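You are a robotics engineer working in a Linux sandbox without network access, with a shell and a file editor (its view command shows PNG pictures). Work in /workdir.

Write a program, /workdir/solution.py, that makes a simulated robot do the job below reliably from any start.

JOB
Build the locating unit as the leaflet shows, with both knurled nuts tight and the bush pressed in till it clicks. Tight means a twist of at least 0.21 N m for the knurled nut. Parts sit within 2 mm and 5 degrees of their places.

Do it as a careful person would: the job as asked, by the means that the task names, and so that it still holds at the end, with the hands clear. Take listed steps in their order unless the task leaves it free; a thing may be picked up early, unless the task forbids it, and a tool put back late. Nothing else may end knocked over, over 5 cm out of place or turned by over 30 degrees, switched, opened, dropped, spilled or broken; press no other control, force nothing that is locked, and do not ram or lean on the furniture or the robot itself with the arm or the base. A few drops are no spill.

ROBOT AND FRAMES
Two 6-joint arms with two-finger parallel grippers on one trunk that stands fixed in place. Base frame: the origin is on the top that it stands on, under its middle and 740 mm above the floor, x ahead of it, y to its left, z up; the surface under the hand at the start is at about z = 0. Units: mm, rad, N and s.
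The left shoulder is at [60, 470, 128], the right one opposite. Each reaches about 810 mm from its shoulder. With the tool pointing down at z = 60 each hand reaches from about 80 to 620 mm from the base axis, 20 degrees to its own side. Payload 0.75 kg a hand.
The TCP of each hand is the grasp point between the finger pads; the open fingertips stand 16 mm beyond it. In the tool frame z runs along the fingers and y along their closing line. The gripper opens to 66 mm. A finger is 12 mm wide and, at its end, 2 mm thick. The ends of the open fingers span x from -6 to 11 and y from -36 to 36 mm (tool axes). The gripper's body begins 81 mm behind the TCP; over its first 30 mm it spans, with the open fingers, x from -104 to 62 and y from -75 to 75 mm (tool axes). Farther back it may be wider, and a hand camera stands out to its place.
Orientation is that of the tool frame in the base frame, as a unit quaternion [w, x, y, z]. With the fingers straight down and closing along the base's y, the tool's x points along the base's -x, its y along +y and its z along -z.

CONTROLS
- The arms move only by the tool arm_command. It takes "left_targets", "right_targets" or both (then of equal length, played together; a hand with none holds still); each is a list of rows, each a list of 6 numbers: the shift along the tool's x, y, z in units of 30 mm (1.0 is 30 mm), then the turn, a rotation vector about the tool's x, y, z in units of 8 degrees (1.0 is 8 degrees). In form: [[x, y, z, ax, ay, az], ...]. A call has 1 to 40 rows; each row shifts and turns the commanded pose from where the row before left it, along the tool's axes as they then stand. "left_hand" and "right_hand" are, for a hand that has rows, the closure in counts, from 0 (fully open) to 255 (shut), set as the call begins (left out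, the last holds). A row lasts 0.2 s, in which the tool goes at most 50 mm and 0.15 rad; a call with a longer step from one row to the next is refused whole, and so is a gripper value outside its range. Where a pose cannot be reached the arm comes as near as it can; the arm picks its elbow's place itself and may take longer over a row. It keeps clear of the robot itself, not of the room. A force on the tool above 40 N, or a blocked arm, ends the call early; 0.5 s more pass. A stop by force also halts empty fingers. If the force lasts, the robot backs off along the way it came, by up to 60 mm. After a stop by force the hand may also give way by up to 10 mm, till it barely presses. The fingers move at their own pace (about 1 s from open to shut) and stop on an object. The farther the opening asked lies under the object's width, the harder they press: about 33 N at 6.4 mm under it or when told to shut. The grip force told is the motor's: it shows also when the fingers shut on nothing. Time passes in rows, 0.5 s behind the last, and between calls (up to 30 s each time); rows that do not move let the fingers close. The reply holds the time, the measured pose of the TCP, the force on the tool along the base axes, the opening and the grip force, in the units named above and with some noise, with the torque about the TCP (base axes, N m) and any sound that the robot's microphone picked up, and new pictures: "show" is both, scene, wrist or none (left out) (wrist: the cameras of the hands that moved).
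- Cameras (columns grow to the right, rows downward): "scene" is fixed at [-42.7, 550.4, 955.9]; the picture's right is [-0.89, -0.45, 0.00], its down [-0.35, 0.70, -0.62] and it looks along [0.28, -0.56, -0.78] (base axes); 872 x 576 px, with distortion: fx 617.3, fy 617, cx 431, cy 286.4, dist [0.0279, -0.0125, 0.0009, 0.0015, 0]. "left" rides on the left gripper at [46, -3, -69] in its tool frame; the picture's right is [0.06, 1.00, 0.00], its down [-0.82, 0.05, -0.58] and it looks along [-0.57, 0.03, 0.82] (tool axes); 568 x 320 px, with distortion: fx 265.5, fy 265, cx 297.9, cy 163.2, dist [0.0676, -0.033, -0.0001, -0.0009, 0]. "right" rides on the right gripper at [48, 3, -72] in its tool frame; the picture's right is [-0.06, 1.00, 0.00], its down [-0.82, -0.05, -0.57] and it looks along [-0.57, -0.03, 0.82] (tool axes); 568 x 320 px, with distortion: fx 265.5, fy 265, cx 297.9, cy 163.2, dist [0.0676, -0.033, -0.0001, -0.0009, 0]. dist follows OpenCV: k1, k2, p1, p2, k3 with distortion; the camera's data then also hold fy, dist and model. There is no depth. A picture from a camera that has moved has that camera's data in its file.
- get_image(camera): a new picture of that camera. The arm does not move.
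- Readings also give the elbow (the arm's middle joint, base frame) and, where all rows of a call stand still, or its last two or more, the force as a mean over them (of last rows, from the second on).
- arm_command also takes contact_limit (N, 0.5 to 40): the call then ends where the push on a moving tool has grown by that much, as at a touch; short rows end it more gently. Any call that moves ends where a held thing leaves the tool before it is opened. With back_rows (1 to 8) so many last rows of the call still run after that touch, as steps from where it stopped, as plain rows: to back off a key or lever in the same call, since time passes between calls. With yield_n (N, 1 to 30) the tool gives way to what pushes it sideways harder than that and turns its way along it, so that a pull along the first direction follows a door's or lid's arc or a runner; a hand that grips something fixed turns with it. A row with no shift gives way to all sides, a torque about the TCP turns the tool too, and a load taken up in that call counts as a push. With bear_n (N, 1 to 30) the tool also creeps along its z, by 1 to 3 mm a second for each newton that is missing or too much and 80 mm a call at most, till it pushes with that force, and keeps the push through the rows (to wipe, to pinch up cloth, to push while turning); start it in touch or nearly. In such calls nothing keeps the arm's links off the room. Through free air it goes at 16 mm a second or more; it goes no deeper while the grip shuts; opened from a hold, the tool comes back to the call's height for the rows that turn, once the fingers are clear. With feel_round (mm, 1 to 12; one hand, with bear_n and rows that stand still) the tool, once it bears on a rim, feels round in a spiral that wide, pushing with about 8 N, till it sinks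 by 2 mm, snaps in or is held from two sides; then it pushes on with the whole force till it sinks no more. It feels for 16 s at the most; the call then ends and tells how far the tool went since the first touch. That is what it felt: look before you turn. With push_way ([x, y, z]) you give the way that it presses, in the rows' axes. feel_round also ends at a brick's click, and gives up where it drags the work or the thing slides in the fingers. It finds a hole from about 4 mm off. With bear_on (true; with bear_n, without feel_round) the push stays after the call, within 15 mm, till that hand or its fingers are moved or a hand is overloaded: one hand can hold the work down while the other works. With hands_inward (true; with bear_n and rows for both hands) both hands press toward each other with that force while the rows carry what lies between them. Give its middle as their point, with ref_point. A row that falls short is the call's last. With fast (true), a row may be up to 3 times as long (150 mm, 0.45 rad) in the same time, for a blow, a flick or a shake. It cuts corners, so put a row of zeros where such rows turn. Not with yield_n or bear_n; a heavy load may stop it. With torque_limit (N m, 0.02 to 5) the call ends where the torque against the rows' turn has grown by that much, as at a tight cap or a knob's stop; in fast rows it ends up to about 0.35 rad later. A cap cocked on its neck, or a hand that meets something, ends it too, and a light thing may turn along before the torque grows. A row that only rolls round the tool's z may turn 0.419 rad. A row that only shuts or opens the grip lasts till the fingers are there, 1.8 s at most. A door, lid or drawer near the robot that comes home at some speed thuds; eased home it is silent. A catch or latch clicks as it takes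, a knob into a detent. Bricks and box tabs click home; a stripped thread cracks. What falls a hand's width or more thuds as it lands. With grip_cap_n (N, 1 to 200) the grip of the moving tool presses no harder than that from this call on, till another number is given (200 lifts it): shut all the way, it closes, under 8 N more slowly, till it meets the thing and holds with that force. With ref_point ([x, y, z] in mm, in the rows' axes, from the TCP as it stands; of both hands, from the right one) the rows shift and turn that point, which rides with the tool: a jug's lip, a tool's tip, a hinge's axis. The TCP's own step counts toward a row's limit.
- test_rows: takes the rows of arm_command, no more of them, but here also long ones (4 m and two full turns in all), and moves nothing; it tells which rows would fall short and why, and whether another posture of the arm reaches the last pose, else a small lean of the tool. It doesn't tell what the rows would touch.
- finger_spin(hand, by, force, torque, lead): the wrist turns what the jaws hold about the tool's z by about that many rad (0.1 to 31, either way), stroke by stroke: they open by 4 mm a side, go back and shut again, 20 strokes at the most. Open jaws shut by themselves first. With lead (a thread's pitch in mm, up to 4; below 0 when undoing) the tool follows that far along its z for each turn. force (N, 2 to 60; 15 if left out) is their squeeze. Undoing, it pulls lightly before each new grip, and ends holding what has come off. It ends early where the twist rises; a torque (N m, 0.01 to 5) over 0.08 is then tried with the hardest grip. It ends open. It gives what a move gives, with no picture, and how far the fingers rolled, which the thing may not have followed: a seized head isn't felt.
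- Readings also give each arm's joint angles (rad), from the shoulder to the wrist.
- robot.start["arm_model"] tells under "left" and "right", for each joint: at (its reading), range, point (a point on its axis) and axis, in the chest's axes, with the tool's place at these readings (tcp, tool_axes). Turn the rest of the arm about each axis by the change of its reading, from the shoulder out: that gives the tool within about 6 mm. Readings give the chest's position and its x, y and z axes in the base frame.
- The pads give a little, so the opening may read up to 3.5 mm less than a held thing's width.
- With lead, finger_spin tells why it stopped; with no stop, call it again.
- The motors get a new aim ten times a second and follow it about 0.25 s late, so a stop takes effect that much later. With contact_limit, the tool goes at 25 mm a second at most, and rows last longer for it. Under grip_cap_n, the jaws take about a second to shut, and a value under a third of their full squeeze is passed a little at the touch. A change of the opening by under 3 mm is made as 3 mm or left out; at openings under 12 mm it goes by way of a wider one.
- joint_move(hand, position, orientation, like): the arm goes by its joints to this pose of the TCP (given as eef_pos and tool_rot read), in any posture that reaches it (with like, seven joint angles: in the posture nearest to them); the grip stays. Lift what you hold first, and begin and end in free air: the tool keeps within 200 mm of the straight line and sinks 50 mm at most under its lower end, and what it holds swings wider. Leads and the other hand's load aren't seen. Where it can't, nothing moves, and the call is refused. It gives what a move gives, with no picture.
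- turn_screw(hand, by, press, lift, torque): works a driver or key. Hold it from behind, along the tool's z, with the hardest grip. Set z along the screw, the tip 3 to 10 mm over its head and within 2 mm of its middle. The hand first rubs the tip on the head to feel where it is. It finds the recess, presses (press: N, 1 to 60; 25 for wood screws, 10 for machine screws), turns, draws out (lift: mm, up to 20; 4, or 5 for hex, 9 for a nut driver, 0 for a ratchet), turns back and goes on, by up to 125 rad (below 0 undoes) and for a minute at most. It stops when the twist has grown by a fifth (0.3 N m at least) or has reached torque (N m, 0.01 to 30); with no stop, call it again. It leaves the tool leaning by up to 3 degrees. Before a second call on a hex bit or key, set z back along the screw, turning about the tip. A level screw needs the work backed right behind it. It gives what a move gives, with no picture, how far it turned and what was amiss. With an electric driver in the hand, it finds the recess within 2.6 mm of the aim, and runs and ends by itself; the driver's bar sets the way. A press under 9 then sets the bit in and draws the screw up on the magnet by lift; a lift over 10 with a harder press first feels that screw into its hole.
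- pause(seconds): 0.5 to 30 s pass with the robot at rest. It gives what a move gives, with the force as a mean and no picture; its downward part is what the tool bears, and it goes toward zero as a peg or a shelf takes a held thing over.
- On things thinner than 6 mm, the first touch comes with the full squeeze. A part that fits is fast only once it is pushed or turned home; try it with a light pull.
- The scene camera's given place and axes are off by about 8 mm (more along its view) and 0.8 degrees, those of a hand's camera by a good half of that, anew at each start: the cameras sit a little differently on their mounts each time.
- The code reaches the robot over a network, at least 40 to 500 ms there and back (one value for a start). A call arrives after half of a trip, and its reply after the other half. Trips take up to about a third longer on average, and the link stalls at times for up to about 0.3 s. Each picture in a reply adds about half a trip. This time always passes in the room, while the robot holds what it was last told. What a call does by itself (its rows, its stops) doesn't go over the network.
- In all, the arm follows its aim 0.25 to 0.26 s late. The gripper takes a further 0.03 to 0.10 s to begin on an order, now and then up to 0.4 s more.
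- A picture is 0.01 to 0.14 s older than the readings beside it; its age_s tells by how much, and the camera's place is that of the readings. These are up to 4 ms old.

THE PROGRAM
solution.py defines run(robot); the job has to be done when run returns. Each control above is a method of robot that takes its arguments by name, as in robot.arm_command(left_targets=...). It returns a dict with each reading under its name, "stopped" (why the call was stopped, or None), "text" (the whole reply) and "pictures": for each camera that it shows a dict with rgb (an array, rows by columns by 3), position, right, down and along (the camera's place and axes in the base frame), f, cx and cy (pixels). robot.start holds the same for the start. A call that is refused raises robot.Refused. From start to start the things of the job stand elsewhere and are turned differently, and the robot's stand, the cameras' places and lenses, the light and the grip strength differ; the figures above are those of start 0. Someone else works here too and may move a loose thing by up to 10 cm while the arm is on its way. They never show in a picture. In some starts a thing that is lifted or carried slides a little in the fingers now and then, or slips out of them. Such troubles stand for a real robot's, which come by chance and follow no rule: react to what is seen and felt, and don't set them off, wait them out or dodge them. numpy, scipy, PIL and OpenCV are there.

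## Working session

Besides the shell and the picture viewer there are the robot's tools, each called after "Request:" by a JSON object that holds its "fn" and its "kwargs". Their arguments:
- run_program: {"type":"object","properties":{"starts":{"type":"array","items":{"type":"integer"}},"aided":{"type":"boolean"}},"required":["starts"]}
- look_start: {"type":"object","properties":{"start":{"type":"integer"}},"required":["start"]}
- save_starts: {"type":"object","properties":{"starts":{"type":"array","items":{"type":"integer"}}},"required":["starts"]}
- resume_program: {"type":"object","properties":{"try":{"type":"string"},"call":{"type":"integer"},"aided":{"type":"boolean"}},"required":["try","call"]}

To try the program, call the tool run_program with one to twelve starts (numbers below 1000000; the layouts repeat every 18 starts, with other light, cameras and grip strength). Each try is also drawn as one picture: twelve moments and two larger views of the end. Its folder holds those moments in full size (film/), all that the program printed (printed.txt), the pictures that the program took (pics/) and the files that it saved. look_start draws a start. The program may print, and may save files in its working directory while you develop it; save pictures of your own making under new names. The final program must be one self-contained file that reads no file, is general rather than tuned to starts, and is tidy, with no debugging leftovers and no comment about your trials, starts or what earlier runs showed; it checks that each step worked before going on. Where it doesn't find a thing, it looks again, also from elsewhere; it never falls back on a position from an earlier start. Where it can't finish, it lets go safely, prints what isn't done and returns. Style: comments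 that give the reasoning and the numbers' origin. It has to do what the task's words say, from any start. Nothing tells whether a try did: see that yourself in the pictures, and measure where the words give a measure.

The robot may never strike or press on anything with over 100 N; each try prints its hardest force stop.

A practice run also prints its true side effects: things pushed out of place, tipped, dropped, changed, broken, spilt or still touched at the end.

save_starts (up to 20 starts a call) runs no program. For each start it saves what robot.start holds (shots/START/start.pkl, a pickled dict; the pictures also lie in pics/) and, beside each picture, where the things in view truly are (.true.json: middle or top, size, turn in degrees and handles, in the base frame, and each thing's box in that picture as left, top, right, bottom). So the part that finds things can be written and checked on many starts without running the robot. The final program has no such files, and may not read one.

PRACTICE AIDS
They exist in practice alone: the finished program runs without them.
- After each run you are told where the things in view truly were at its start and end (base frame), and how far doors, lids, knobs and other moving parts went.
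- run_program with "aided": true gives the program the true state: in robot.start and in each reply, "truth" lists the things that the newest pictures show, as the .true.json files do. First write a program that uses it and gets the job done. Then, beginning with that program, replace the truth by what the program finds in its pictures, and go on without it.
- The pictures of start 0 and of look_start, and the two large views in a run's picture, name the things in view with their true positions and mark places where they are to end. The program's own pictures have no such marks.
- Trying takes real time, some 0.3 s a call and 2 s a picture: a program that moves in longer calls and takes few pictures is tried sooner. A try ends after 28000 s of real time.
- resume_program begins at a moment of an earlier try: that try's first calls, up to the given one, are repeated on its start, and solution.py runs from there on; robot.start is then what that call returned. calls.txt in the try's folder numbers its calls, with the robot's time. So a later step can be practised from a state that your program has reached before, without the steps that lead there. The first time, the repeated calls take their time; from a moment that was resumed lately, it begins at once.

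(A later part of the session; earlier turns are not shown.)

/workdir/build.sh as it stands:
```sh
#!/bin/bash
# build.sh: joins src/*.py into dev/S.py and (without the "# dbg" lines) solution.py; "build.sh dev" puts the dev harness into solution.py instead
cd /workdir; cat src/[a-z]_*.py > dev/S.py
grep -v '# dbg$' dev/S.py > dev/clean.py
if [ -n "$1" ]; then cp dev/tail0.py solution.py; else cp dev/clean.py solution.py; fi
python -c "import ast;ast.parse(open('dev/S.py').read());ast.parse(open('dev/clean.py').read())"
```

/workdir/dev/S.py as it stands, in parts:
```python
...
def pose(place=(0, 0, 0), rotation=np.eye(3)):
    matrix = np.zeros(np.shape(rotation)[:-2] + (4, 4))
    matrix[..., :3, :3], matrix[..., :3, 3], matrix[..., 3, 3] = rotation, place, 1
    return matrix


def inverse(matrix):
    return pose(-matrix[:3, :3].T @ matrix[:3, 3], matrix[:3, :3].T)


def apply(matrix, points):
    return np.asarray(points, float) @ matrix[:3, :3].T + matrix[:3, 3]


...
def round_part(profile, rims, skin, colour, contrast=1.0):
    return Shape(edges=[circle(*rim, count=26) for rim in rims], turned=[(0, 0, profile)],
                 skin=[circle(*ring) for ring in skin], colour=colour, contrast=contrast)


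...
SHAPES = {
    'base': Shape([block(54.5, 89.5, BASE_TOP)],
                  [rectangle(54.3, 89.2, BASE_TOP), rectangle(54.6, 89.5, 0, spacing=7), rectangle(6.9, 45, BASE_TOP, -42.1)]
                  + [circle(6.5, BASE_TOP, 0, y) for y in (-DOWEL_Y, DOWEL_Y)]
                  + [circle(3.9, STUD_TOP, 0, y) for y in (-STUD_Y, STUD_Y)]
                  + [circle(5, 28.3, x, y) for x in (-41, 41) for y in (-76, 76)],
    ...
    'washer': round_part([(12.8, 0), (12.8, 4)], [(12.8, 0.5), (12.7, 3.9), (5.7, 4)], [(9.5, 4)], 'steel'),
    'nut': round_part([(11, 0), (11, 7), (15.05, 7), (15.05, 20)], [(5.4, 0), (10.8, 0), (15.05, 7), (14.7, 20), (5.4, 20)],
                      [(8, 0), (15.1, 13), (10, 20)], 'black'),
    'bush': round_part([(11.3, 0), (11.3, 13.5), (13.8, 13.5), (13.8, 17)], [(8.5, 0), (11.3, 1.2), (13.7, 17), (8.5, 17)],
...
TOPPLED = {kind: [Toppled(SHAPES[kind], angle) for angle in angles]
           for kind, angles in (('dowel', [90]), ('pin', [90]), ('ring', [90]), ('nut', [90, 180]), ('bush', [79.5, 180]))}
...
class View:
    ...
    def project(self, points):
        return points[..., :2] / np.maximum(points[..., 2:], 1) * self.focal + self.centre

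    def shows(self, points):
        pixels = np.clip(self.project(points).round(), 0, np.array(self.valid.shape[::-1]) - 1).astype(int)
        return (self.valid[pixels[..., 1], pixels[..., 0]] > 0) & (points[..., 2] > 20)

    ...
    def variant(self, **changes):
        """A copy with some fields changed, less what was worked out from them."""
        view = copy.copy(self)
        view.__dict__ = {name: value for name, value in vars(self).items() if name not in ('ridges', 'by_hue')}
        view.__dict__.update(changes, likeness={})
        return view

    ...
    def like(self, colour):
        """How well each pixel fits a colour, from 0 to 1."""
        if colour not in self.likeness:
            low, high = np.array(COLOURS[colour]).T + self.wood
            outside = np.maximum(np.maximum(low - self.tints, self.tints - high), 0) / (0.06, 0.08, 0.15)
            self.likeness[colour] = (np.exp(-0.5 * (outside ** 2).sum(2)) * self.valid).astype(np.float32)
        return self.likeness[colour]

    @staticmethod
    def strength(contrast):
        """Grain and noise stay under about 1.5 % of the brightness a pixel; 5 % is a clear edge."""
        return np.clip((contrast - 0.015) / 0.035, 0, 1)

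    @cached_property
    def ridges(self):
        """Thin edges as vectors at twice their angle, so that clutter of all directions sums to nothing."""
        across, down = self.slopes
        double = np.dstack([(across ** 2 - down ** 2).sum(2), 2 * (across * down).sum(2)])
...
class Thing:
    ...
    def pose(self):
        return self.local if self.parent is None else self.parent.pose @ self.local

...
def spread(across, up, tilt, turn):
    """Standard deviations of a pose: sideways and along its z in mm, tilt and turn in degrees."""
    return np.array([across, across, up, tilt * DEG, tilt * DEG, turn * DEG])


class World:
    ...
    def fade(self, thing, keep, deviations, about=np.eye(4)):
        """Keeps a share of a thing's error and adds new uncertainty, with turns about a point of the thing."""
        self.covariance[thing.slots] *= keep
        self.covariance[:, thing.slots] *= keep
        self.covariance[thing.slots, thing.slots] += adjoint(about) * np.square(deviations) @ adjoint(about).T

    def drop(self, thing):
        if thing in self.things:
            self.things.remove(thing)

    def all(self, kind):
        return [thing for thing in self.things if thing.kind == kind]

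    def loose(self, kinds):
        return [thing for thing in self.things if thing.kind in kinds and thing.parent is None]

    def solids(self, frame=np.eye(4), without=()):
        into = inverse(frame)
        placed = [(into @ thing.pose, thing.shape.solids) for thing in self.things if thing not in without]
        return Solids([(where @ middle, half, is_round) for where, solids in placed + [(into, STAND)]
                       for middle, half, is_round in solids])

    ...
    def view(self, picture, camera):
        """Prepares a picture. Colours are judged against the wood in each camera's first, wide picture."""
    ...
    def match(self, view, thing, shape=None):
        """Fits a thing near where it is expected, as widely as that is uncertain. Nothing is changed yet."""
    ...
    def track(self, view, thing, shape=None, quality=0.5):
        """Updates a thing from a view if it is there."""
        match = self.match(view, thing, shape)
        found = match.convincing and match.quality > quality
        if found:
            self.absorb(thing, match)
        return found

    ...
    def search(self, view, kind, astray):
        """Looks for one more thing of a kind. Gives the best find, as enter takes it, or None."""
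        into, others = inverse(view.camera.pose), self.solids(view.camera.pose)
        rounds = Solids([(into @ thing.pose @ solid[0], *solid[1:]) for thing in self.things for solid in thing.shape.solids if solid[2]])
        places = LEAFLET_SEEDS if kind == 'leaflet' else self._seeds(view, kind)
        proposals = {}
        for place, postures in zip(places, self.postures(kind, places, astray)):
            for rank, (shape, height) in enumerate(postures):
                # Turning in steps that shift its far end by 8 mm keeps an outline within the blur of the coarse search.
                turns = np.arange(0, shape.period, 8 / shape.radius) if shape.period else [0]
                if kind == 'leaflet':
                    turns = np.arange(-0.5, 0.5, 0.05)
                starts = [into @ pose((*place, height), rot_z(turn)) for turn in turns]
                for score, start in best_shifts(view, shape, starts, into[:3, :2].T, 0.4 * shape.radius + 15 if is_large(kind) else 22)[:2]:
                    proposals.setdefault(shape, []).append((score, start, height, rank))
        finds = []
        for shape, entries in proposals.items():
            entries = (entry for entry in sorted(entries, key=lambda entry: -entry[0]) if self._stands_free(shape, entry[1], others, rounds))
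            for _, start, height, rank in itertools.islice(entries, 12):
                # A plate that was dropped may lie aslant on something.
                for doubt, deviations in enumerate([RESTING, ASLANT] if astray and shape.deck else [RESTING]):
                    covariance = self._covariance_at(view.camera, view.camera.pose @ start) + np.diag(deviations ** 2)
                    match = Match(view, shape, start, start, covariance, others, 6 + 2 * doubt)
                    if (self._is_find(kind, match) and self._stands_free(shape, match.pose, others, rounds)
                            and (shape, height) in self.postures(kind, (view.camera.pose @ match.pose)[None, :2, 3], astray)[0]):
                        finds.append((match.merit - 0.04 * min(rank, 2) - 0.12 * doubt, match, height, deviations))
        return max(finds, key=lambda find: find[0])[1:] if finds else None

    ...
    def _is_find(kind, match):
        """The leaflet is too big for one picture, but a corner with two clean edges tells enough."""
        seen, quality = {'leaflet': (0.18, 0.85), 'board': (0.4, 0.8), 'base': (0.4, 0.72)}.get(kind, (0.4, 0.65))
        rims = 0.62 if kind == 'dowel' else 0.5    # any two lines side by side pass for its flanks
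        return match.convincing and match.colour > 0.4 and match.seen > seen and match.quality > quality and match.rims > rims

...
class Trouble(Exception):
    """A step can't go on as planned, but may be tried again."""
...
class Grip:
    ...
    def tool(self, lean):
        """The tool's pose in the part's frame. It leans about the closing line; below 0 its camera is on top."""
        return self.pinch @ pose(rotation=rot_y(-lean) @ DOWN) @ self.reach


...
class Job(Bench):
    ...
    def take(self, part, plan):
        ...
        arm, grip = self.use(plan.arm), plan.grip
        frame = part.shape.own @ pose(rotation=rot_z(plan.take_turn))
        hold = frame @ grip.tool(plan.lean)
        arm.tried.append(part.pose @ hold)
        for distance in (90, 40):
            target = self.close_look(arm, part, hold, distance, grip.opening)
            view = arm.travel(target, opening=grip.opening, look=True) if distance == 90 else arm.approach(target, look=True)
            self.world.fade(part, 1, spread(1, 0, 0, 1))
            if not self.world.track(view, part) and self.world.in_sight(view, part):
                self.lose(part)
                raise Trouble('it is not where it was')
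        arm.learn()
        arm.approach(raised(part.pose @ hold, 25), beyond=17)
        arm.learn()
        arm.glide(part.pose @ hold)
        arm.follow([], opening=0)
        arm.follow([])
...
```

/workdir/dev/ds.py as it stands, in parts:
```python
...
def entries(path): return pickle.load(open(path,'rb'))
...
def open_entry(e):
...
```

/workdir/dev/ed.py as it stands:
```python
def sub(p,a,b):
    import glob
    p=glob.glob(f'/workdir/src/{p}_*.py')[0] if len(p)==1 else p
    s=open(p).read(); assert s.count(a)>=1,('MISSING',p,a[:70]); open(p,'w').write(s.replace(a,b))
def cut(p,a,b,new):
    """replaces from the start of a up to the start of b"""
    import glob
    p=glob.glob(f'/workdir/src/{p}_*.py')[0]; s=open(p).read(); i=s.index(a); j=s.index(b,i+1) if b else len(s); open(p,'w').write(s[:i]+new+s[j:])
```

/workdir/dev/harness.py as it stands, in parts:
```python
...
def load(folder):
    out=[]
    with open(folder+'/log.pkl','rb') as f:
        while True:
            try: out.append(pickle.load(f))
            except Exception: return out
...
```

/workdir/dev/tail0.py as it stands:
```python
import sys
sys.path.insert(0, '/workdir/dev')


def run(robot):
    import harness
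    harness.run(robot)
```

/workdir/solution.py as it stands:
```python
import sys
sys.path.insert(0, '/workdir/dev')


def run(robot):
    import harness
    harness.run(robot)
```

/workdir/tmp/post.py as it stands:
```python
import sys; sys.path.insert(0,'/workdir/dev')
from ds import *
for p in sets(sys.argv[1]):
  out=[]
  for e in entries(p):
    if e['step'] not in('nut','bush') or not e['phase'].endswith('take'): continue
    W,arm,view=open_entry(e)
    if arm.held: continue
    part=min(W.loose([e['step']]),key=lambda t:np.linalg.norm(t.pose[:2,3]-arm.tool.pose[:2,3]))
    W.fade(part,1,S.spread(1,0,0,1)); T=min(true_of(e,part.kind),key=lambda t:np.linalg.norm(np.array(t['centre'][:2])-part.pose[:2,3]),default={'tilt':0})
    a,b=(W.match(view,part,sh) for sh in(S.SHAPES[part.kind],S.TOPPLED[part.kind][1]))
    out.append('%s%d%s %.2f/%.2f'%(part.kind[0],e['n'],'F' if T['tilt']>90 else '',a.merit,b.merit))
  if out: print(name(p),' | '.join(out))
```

```bash
cd /workdir; export OMP_NUM_THREADS=1 OPENBLAS_NUM_THREADS=1; export PYTHONPATH=$PYTHONPATH:/workdir/dev; cat > tmp/e1.py <<'E'
from ed import *
sub('b',"""    'nut': round_part([(11, 0), (11, 7), (15.05, 7), (15.05, 20)], [(5.4, 0), (10.8, 0), (15.05, 7), (14.7, 20), (5.4, 20)],
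                      [(8, 0), (15.1, 13), (10, 20)], 'black'),""",
"""    'nut': round_part([(10, 0), (10, 6.5), (15.05, 6.5), (15.05, 20)], [(5.4, 0), (9.8, 0), (15, 6.5), (14.7, 20), (5.4, 20)],
                      [(8, 0), (12.5, 6.5), (15.1, 13), (10, 20)], 'black'),""")
sub('d',"""    @staticmethod
    def in_sight(view, thing):""","""    def turned_over(self, view, part):
        \"\"\"Whether a part stands the other way up than was thought, which only a close view tells. If so, that is noted.\"\"\"
        ends = [shape for shape in [SHAPES[part.kind]] + TOPPLED.get(part.kind, []) if not shape.period]
        if len(ends) < 2 or part.shape not in ends:
            return False
        same, other = (self.match(view, part, shape) for shape in sorted(ends, key=lambda shape: shape is not part.shape))
        if other.convincing and other.merit > same.merit + 0.04:
            part.shape = other.shape
        return part.shape is other.shape

    @staticmethod
    def in_sight(view, thing):""")
sub('g',"""            if not self.world.track(view, part) and self.world.in_sight(view, part):""",
"""            if self.world.turned_over(view, part):
                raise Trouble('it stands the other way up')
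            if not self.world.track(view, part) and self.world.in_sight(view, part):""")
sub('d',"""        into, others = inverse(view.camera.pose), self.solids(view.camera.pose)
        rounds =""","""        view = self._without_known_edges(view) if astray else view
        into, others = inverse(view.camera.pose), self.solids(view.camera.pose)
        rounds =""")
sub('d',"""    @staticmethod
    def _is_find(kind, match):""","""    def _without_known_edges(self, view):
        \"\"\"With all postures to choose from, some shape would be found along the edges of what is known.\"\"\"
        valid = view.valid.copy()
        for thing in self.things:
            where = inverse(view.camera.pose) @ thing.pose
            edges = thing.shape.edges(inverse(where)[:3, 3])
            ends = apply(where, edges[:, None, :3] + np.array([[-3], [3]]) * edges[:, None, 3:6])
            cv2.polylines(valid, view.project(ends[view.shows(ends).all(1)]).round().astype(np.int32), False, 0, 2)
        return view.variant(valid=valid)

    @staticmethod
    def _is_find(kind, match):""")
sub('d',"""        rims = 0.62 if kind == 'dowel' else 0.5    # any two lines side by side pass for its flanks""",
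"""        # Any two lines side by side pass for a dowel's flanks, though seldom in the hue.
        rims = 0.62 if kind == 'dowel' and not match.shape.by_hue else 0.5""")
E
python tmp/e1.py; ./build.sh dev; ps aux | grep mkdata | head -2; (time python tmp/ev2.py 0) > tmp/o0 2>&1 & 
cd /workdir; export OMP_NUM_THREADS=1 OPENBLAS_NUM_THREADS=1; export PYTHONPATH=$PYTHONPATH:/workdir/dev; sleep 3; (time python tmp/ev2.py 1) > tmp/o1 2>&1; wait; cat tmp/o0 tmp/o1
```

```text
agent     7314  0.0  0.0   4320  2656 ?        S    04:58   0:00 grep mkdata

real	4m43.696s
user	3m52.143s
sys	0m0.582s

real	4m33.760s
user	3m53.218s
sys	0m1.425s
```

```bash
cd /workdir; export OMP_NUM_THREADS=1 OPENBLAS_NUM_THREADS=1; export PYTHONPATH=$PYTHONPATH:/workdir/dev; cat > tmp/ev2s.py <<'E'
import pickle,collections,numpy as np
out=pickle.load(open('tmp/ev2_0.pkl','rb'))+pickle.load(open('tmp/ev2_1.pkl','rb'))
C=collections.Counter((o[2],o[3]) for o in out)
for k in sorted({o[2] for o in out}): print('%-11s'%k,*['%s %d'%(r,C[k,r]) for r in('ok','FALSE','MISS')])
for o in [o for o in out if o[3]=='FALSE'][:40]: print(o[0],o[1],o[2],np.round(o[4:9],2),o[9],o[10])
E
python tmp/ev2s.py
```

```text
blue shim   ok 28 FALSE 0 MISS 0
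bush        ok 45 FALSE 2 MISS 0
dowel       ok 120 FALSE 0 MISS 2
green shim  ok 26 FALSE 0 MISS 0
nut         ok 132 FALSE 0 MISS 1
pin         ok 78 FALSE 0 MISS 2
red shim    ok 16 FALSE 0 MISS 0
retainer    ok 61 FALSE 0 MISS 0
ring        ok 81 FALSE 0 MISS 0
riser       ok 67 FALSE 0 MISS 2
washer      ok 68 FALSE 0 MISS 0
017_24 49 bush [  0.7    0.72   0.99   0.79 342.83] [ 326. -297.   21.] Shape
017_19 39 bush [  0.68   0.68   1.     1.   336.59] [ 339. -255.   22.] Shape
```

```bash
cd /workdir; export OMP_NUM_THREADS=1 OPENBLAS_NUM_THREADS=1; export PYTHONPATH=$PYTHONPATH:/workdir/dev; sed -i 's/^def DROPS.*/def DROPS(start): return 0    # chance of a forced drop in a carry/' dev/cfg.py; ./build.sh dev; timeout 500 python dev/mock.py 1 9 2>&1 | tail -4; cp dev/S.py runs/018_S.py; cp dev/cfg.py runs/018_cfg.py; cp -r src tmp/src_018; ls runs | tail -5; ps aux | grep mkdata | head -1
```

```text
    return part.shape is other.shape
                         ^^^^^^^^^^^
AttributeError: 'types.SimpleNamespace' object has no attribute 'shape'

017_start30
017_start31
017_start32
018_S.py
018_cfg.py
agent     7369  0.0  0.0   4320  2648 ?        S    05:03   0:00 grep mkdata
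```

```bash
cd /workdir; cat dev/mock.py
```

```text
"""dry run of the job logic with a perfect arm and stubbed vision: mock.py [-v] layouts..."""
import sys,time,types,traceback; sys.path.insert(0,'/workdir/dev')
import S; from dbg import *
from scipy.spatial.transform import Rotation as Rot
BASE={0:(339,-50),1:(357,94),2:(293,126),3:(300,-60),4:(255,37),5:(286,110),6:(322,61),7:(320,-20),8:(350,-50),9:(185,111),10:(240,35),11:(289,39),12:(327,29),13:(340,-51),14:(254,63),15:(338,44),16:(296,92),17:(343,66)}
V='-v' in sys.argv
class Robot:
    Refused=type('Refused',(Exception,),{})
    def __init__(s,i):
        s.start=pickle.load(open(f'/workdir/shots/{i}/start.pkl','rb')); s.r={k:v for k,v in s.start.items() if k not in('pictures',)}; s.t=0; s.strokes=0; s.low=1e9; s.tests=0; s.calls=0
        s.C={h:S.pose(s.r[h+'_eef_pos'],S.quaternion_matrix(s.r[h+'_tool_rot'])) for h in S.HANDS}
    def reply(s,h):
        C=s.C[h]; s.calls+=1; s.r[h+'_eef_pos']=list(C[:3,3]); s.r[h+'_tool_rot']=list(np.roll(Rot.from_matrix(C[:3,:3]).as_quat(),1))
        return dict(s.r,stopped=None,text='',pictures={},time_s=s.t)
    def test_rows(s,**k):
        h='left' if 'left_targets' in k else 'right'; C=s.C[h]; s.tests+=1
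        for row in k[h+'_targets']: C=S.moved(C,np.array(row)*S.ROW)
        sol=S.Solids([S.cylinder(95,0,130,*S.SHOULDER[h][:2])]); G=S.gripper_points(66)
        return dict(text='would fall short' if (sol.distance(S.apply(C,G[:,:3]))-G[:,3]).min()<0 else 'ok')
    def joint_move(s,hand,position,orientation,like): s.t+=1; return s.reply(hand)
    def arm_command(s,**k):
        h='left' if 'left_targets' in k else 'right'; arm=s.job.arms[h=='right']; W=s.job.world; heard=None
        if h+'_hand' in k:
            s.r[h+'_width']=66.4*(1-k[h+'_hand']/255)
            if k[h+'_hand']==255:
                near=min((t for t in W.things if t.kind in S.GRIPS),key=lambda t:np.linalg.norm(S.apply(t.pose,(0,0,S.GRIPS[t.kind][1]))-S.apply(s.C[h],(0,0,10))))
                s.r[h+'_width']=S.GRIPS[near.kind][0]-.8
        for row in k[h+'_targets']:
            assert np.linalg.norm(row[:3])*30<50 and (np.linalg.norm(row[3:])*8*S.DEG<.15 or np.abs(row[:5]).max()<1e-4),row
            s.C[h]=S.moved(s.C[h],np.array(row)*np.repeat([30,8*S.DEG],3)); s.t+=.2
            q=S.joints_for(h,s.C[h]); e=S.ease(h,q)
            if e<-.03: s.bad.add((s.kind,h,'ease %.2f'%e,tuple(q.round(1).tolist())))
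        s.t+=.8; tw=0
        if 'torque_limit' in k: s.strokes+=1
        if s.strokes>=6 and len(k[h+'_targets'])==2: s.strokes+=.1
        if s.strokes>7:
            tw=.5
            if k.get(h+'_hand',255)<255: s.strokes=0
        s.r[h+'_wrist_torque']=list(-tw*s.C[h][:3,2]); r=s.reply(h)
        if s.kind=='bush' and abs(s.r[h+'_width']-19.5)<1 and s.C[h][2,3]<80: r['heard']='snap'
        return r
def dry(i):
    R=Robot(i); R.bad=set(); job=R.job=S.Job(R); W=job.world; T=truths(i); R.kind='prepare'; W.bare[(S.GRID[...,0]>0)&(S.GRID[...,0]<600)]=True
    def put(k,x,y,z,yaw): return W.put(S.Thing(k),S.pose((x,y,z),S.rot_z(yaw*S.DEG)),S.spread(1,1,.1,.1))
    put('base',*BASE[i],0,0); t=T.get('leaflet',[dict(centre=(650,-25),yaw=-90)])[0]; put('leaflet',t['centre'][0]-18,t['centre'][1],0,t['yaw']+90)
    for k in S.WANTED:
        if k not in('base','leaflet'):
            for t in T.get(NAMES.get(k,k),[]):
                th=put(k,*t['centre'][:2],t['foot_top_z'][0],t['yaw'])
                if 'shim' in k: W.put(S.Thing('rails'),S.raised(th.pose,-20),np.zeros(6))
    miss=job.missing(S.WANTED)
    for k in miss:
        while job.missing([k]): W.put(S.Thing(k),S.pose((W.all('red shim')[0].pose[:3,3]+W.all('blue shim')[0].pose[:3,3])/2,W.all('red shim')[0].pose[:3,:3]),S.spread(1,1,.1,.1))
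    for t in W.things: t.credit=3
    job.prepare(); out=[]
    for step in job.steps:
        R.kind=step.kind; t0=time.process_time(); lines.clear()
        try: job.do(step)
        except S.Stuck as e: out.append(f'FAILED {e} {lines[-1:]}'); step.done=True; step.part=step.part or W.loose([step.kind])[0]; continue
        out.append(step.kind[:3]+':'+'>'.join(l.split(': ')[1][0].upper()+l.split('lean ')[1].split(',')[0]+'/'+l.split('cost ')[1][:3]+('' if 'shift 0' in l else 's'+l.split('shift ')[1][:3]) if 'lean' in l else '!'+l for l in lines if not l.startswith('   '))+('(%.0fs)'%(time.process_time()-t0))*(time.process_time()-t0>6))
    R.kind='end'
    job.leave()
    print(i,'%.0fs %d calls %d tests'%(R.t,R.calls,R.tests),miss or '',' '.join(out),list(R.bad)[:3])
lines=[]
def pr(*a):
    lines.append(' '.join(map(str,a)))
    if V: print(*a)
S.print=pr
S.Arm._friction=lambda s,q:(np.zeros(6),np.zeros(6))
S.Arm._view=lambda s,r:types.SimpleNamespace(camera=s.camera,**{'with_fingers':lambda:None})
S.Arm.find_fingers=lambda s,v:v
S.Arm.mask=lambda s,v,**k:v
S.World.track=lambda s,*a,**k:True
S.World.track_held=lambda s,*a,**k:True
S.World.review=lambda s,v:None
S.World.note_bare_top=lambda s,v:None
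S.World.match=lambda s,v,t,shape=None:types.SimpleNamespace(convincing=True,merit=1,quality=1,rims=1,seen=1,colour=1,pose=S.inverse(v.camera.pose)@t.pose)
if __name__=='__main__':
    for i in [int(a) for a in sys.argv[1:] if a!='-v'] or range(18):
        try: dry(i)
        except Exception: print(i,traceback.format_exc())
```

```bash
cd /workdir; export OMP_NUM_THREADS=1 OPENBLAS_NUM_THREADS=1; export PYTHONPATH=$PYTHONPATH:/workdir/dev; sed -i 's/types.SimpleNamespace(convincing=True,merit=1/types.SimpleNamespace(shape=shape,convincing=True,merit=1/' dev/mock.py;  timeout 500 python dev/mock.py 1 9 2>&1 | tail -4; cat > tmp/t1.py <<'E'
from ds import *
D={e['n']:e for e in entries(f'/workdir/data/017_26.pkl')}
for n in (255,256,338,339,351,352):
    e=D[n]; W,arm,view=open_entry(e)
    part=min(W.loose(['nut']),key=lambda t:np.linalg.norm(t.pose[:2,3]-arm.tool.pose[:2,3])); W.fade(part,1,S.spread(1,0,0,1))
    print(n,W.turned_over(view,part))
    W.drop(part); f=W.search(view,'nut',True); print('   ',f and (f[0].shape.own[2,2],f[0].merit))
E
python tmp/t1.py
```

```text
1 910s 328 calls 81 tests  dow:L25/4.4 dow:R-20/4.1 ris:L-40/4.8 blu:L0/0.2 red:L-25/5.8s49. ret:L0/0.1 was:R-40/4.9 was:R-15/2.7 nut:R0/6.1>L0/0.7 nut:R0/6.0>L0/0.8 bus:R-30/3.8 rin:R-25/3.3 pin:L15/3.3 []
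9 892s 322 calls 3 tests  dow:L-10/3.0 dow:R-10/3.7 ris:L-25/3.8 blu:L0/0.8 red:L-5/1.2 ret:L0/0.7 was:R-30/4.8 was:R-5/2.3 nut:R0/5.8>L0/0.5 nut:R0/6.4>L0/0.9 bus:R-20/3.8 rin:R-15/3.1 pin:R-50/6.3 []
255 False
    (np.float64(1.0), np.float64(0.723930386223274))
256 False
    (np.float64(1.0), np.float64(0.7557120457041671))
338 True
    (np.float64(1.0), np.float64(0.7164087123854637))
339 True
    (np.float64(-1.0), np.float64(0.6562313954269565))
351 False
    (np.float64(1.0), np.float64(0.7010875996005165))
352 False
    (np.float64(1.0), np.float64(0.5586247918842473))
```

```bash
cd /workdir; export OMP_NUM_THREADS=1 OPENBLAS_NUM_THREADS=1; export PYTHONPATH=$PYTHONPATH:/workdir/dev; cat > tmp/t1.py <<'E'
from ds import *
D={e['n']:e for e in entries(f'/workdir/data/017_26.pkl')}
for n in (255,256,338,339,351,352):
    e=D[n]; W,arm,view=open_entry(e)
    part=min(W.loose(['nut']),key=lambda t:np.linalg.norm(t.pose[:2,3]-arm.tool.pose[:2,3])); W.fade(part,1,S.spread(1,0,0,1))
    print(n,*['| q %.2f r %.2f c %.2f st %.1f m %.2f'%(m.quality,m.rims,m.colour,m.strain,m.merit) for m in(W.match(view,part,sh) for sh in(S.SHAPES['nut'],S.TOPPLED['nut'][1]))])
E
python tmp/t1.py
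```

```text
255 | q 0.76 r 0.73 c 1.00 st 1.4 m 0.73 | q 0.48 r 0.45 c 1.00 st 2.4 m 0.44
256 | q 0.76 r 0.74 c 1.00 st 1.5 m 0.73 | q 0.44 r 0.40 c 1.00 st 4.5 m 0.38
338 | q 0.80 r 0.78 c 0.89 st 3.7 m 0.71 | q 0.83 r 0.81 c 0.93 st 3.4 m 0.76
339 | q 0.61 r 0.57 c 0.86 st 2.5 m 0.52 | q 0.69 r 0.66 c 0.94 st 1.9 m 0.64
351 | q 0.83 r 0.80 c 0.73 st 1.4 m 0.69 | q 0.80 r 0.78 c 0.84 st 1.2 m 0.72
352 | q 0.74 r 0.71 c 0.68 st 3.2 m 0.58 | q 0.70 r 0.67 c 0.79 st 3.0 m 0.59
```

```bash
cd /workdir; export OMP_NUM_THREADS=1 OPENBLAS_NUM_THREADS=1; export PYTHONPATH=$PYTHONPATH:/workdir/dev; cat > tmp/e1.py <<'E'
from ed import *
sub('b',"""(10, 6.5), (15.05, 6.5), (15.05, 20)], [(5.4, 0), (9.8, 0), (15, 6.5), (14.7, 20), (5.4, 20)],
                      [(8, 0), (12.5, 6.5),""","""(10, 6), (15.05, 6), (15.05, 20)], [(5.4, 0), (9.8, 0), (14.9, 6), (14.75, 20), (5.4, 20)],
                      [(8, 0), (12.5, 6),""")
sub('d',"other.merit > same.merit + 0.04","other.merit > same.merit + 0.02")
E
python tmp/e1.py; ./build.sh dev; python tmp/t1.py; python tmp/post.py '017_2[2-5]'; cp dev/S.py runs/018_S.py; rm -r tmp/src_018; cp -r src tmp/src_018
```

```text
255 | q 0.74 r 0.71 c 1.00 st 1.4 m 0.71 | q 0.48 r 0.46 c 1.00 st 2.6 m 0.44
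256 | q 0.78 r 0.76 c 1.00 st 1.2 m 0.76 | q 0.46 r 0.43 c 1.00 st 4.5 m 0.40
338 | q 0.77 r 0.74 c 0.89 st 3.8 m 0.68 | q 0.82 r 0.80 c 0.93 st 3.4 m 0.75
339 | q 0.61 r 0.59 c 0.86 st 2.6 m 0.53 | q 0.67 r 0.65 c 0.94 st 1.9 m 0.62
351 | q 0.83 r 0.81 c 0.73 st 1.5 m 0.70 | q 0.85 r 0.84 c 0.84 st 1.1 m 0.77
352 | q 0.74 r 0.71 c 0.68 st 3.3 m 0.58 | q 0.78 r 0.76 c 0.80 st 2.7 m 0.67
017_24 n209 0.80/0.48 | n210 0.81/0.34 | n223 0.72/0.46 | n224 0.71/0.44 | n283 0.67/0.59 | n284 0.78/0.37 | b342 0.99/0.52 | b343 0.89/0.43
```

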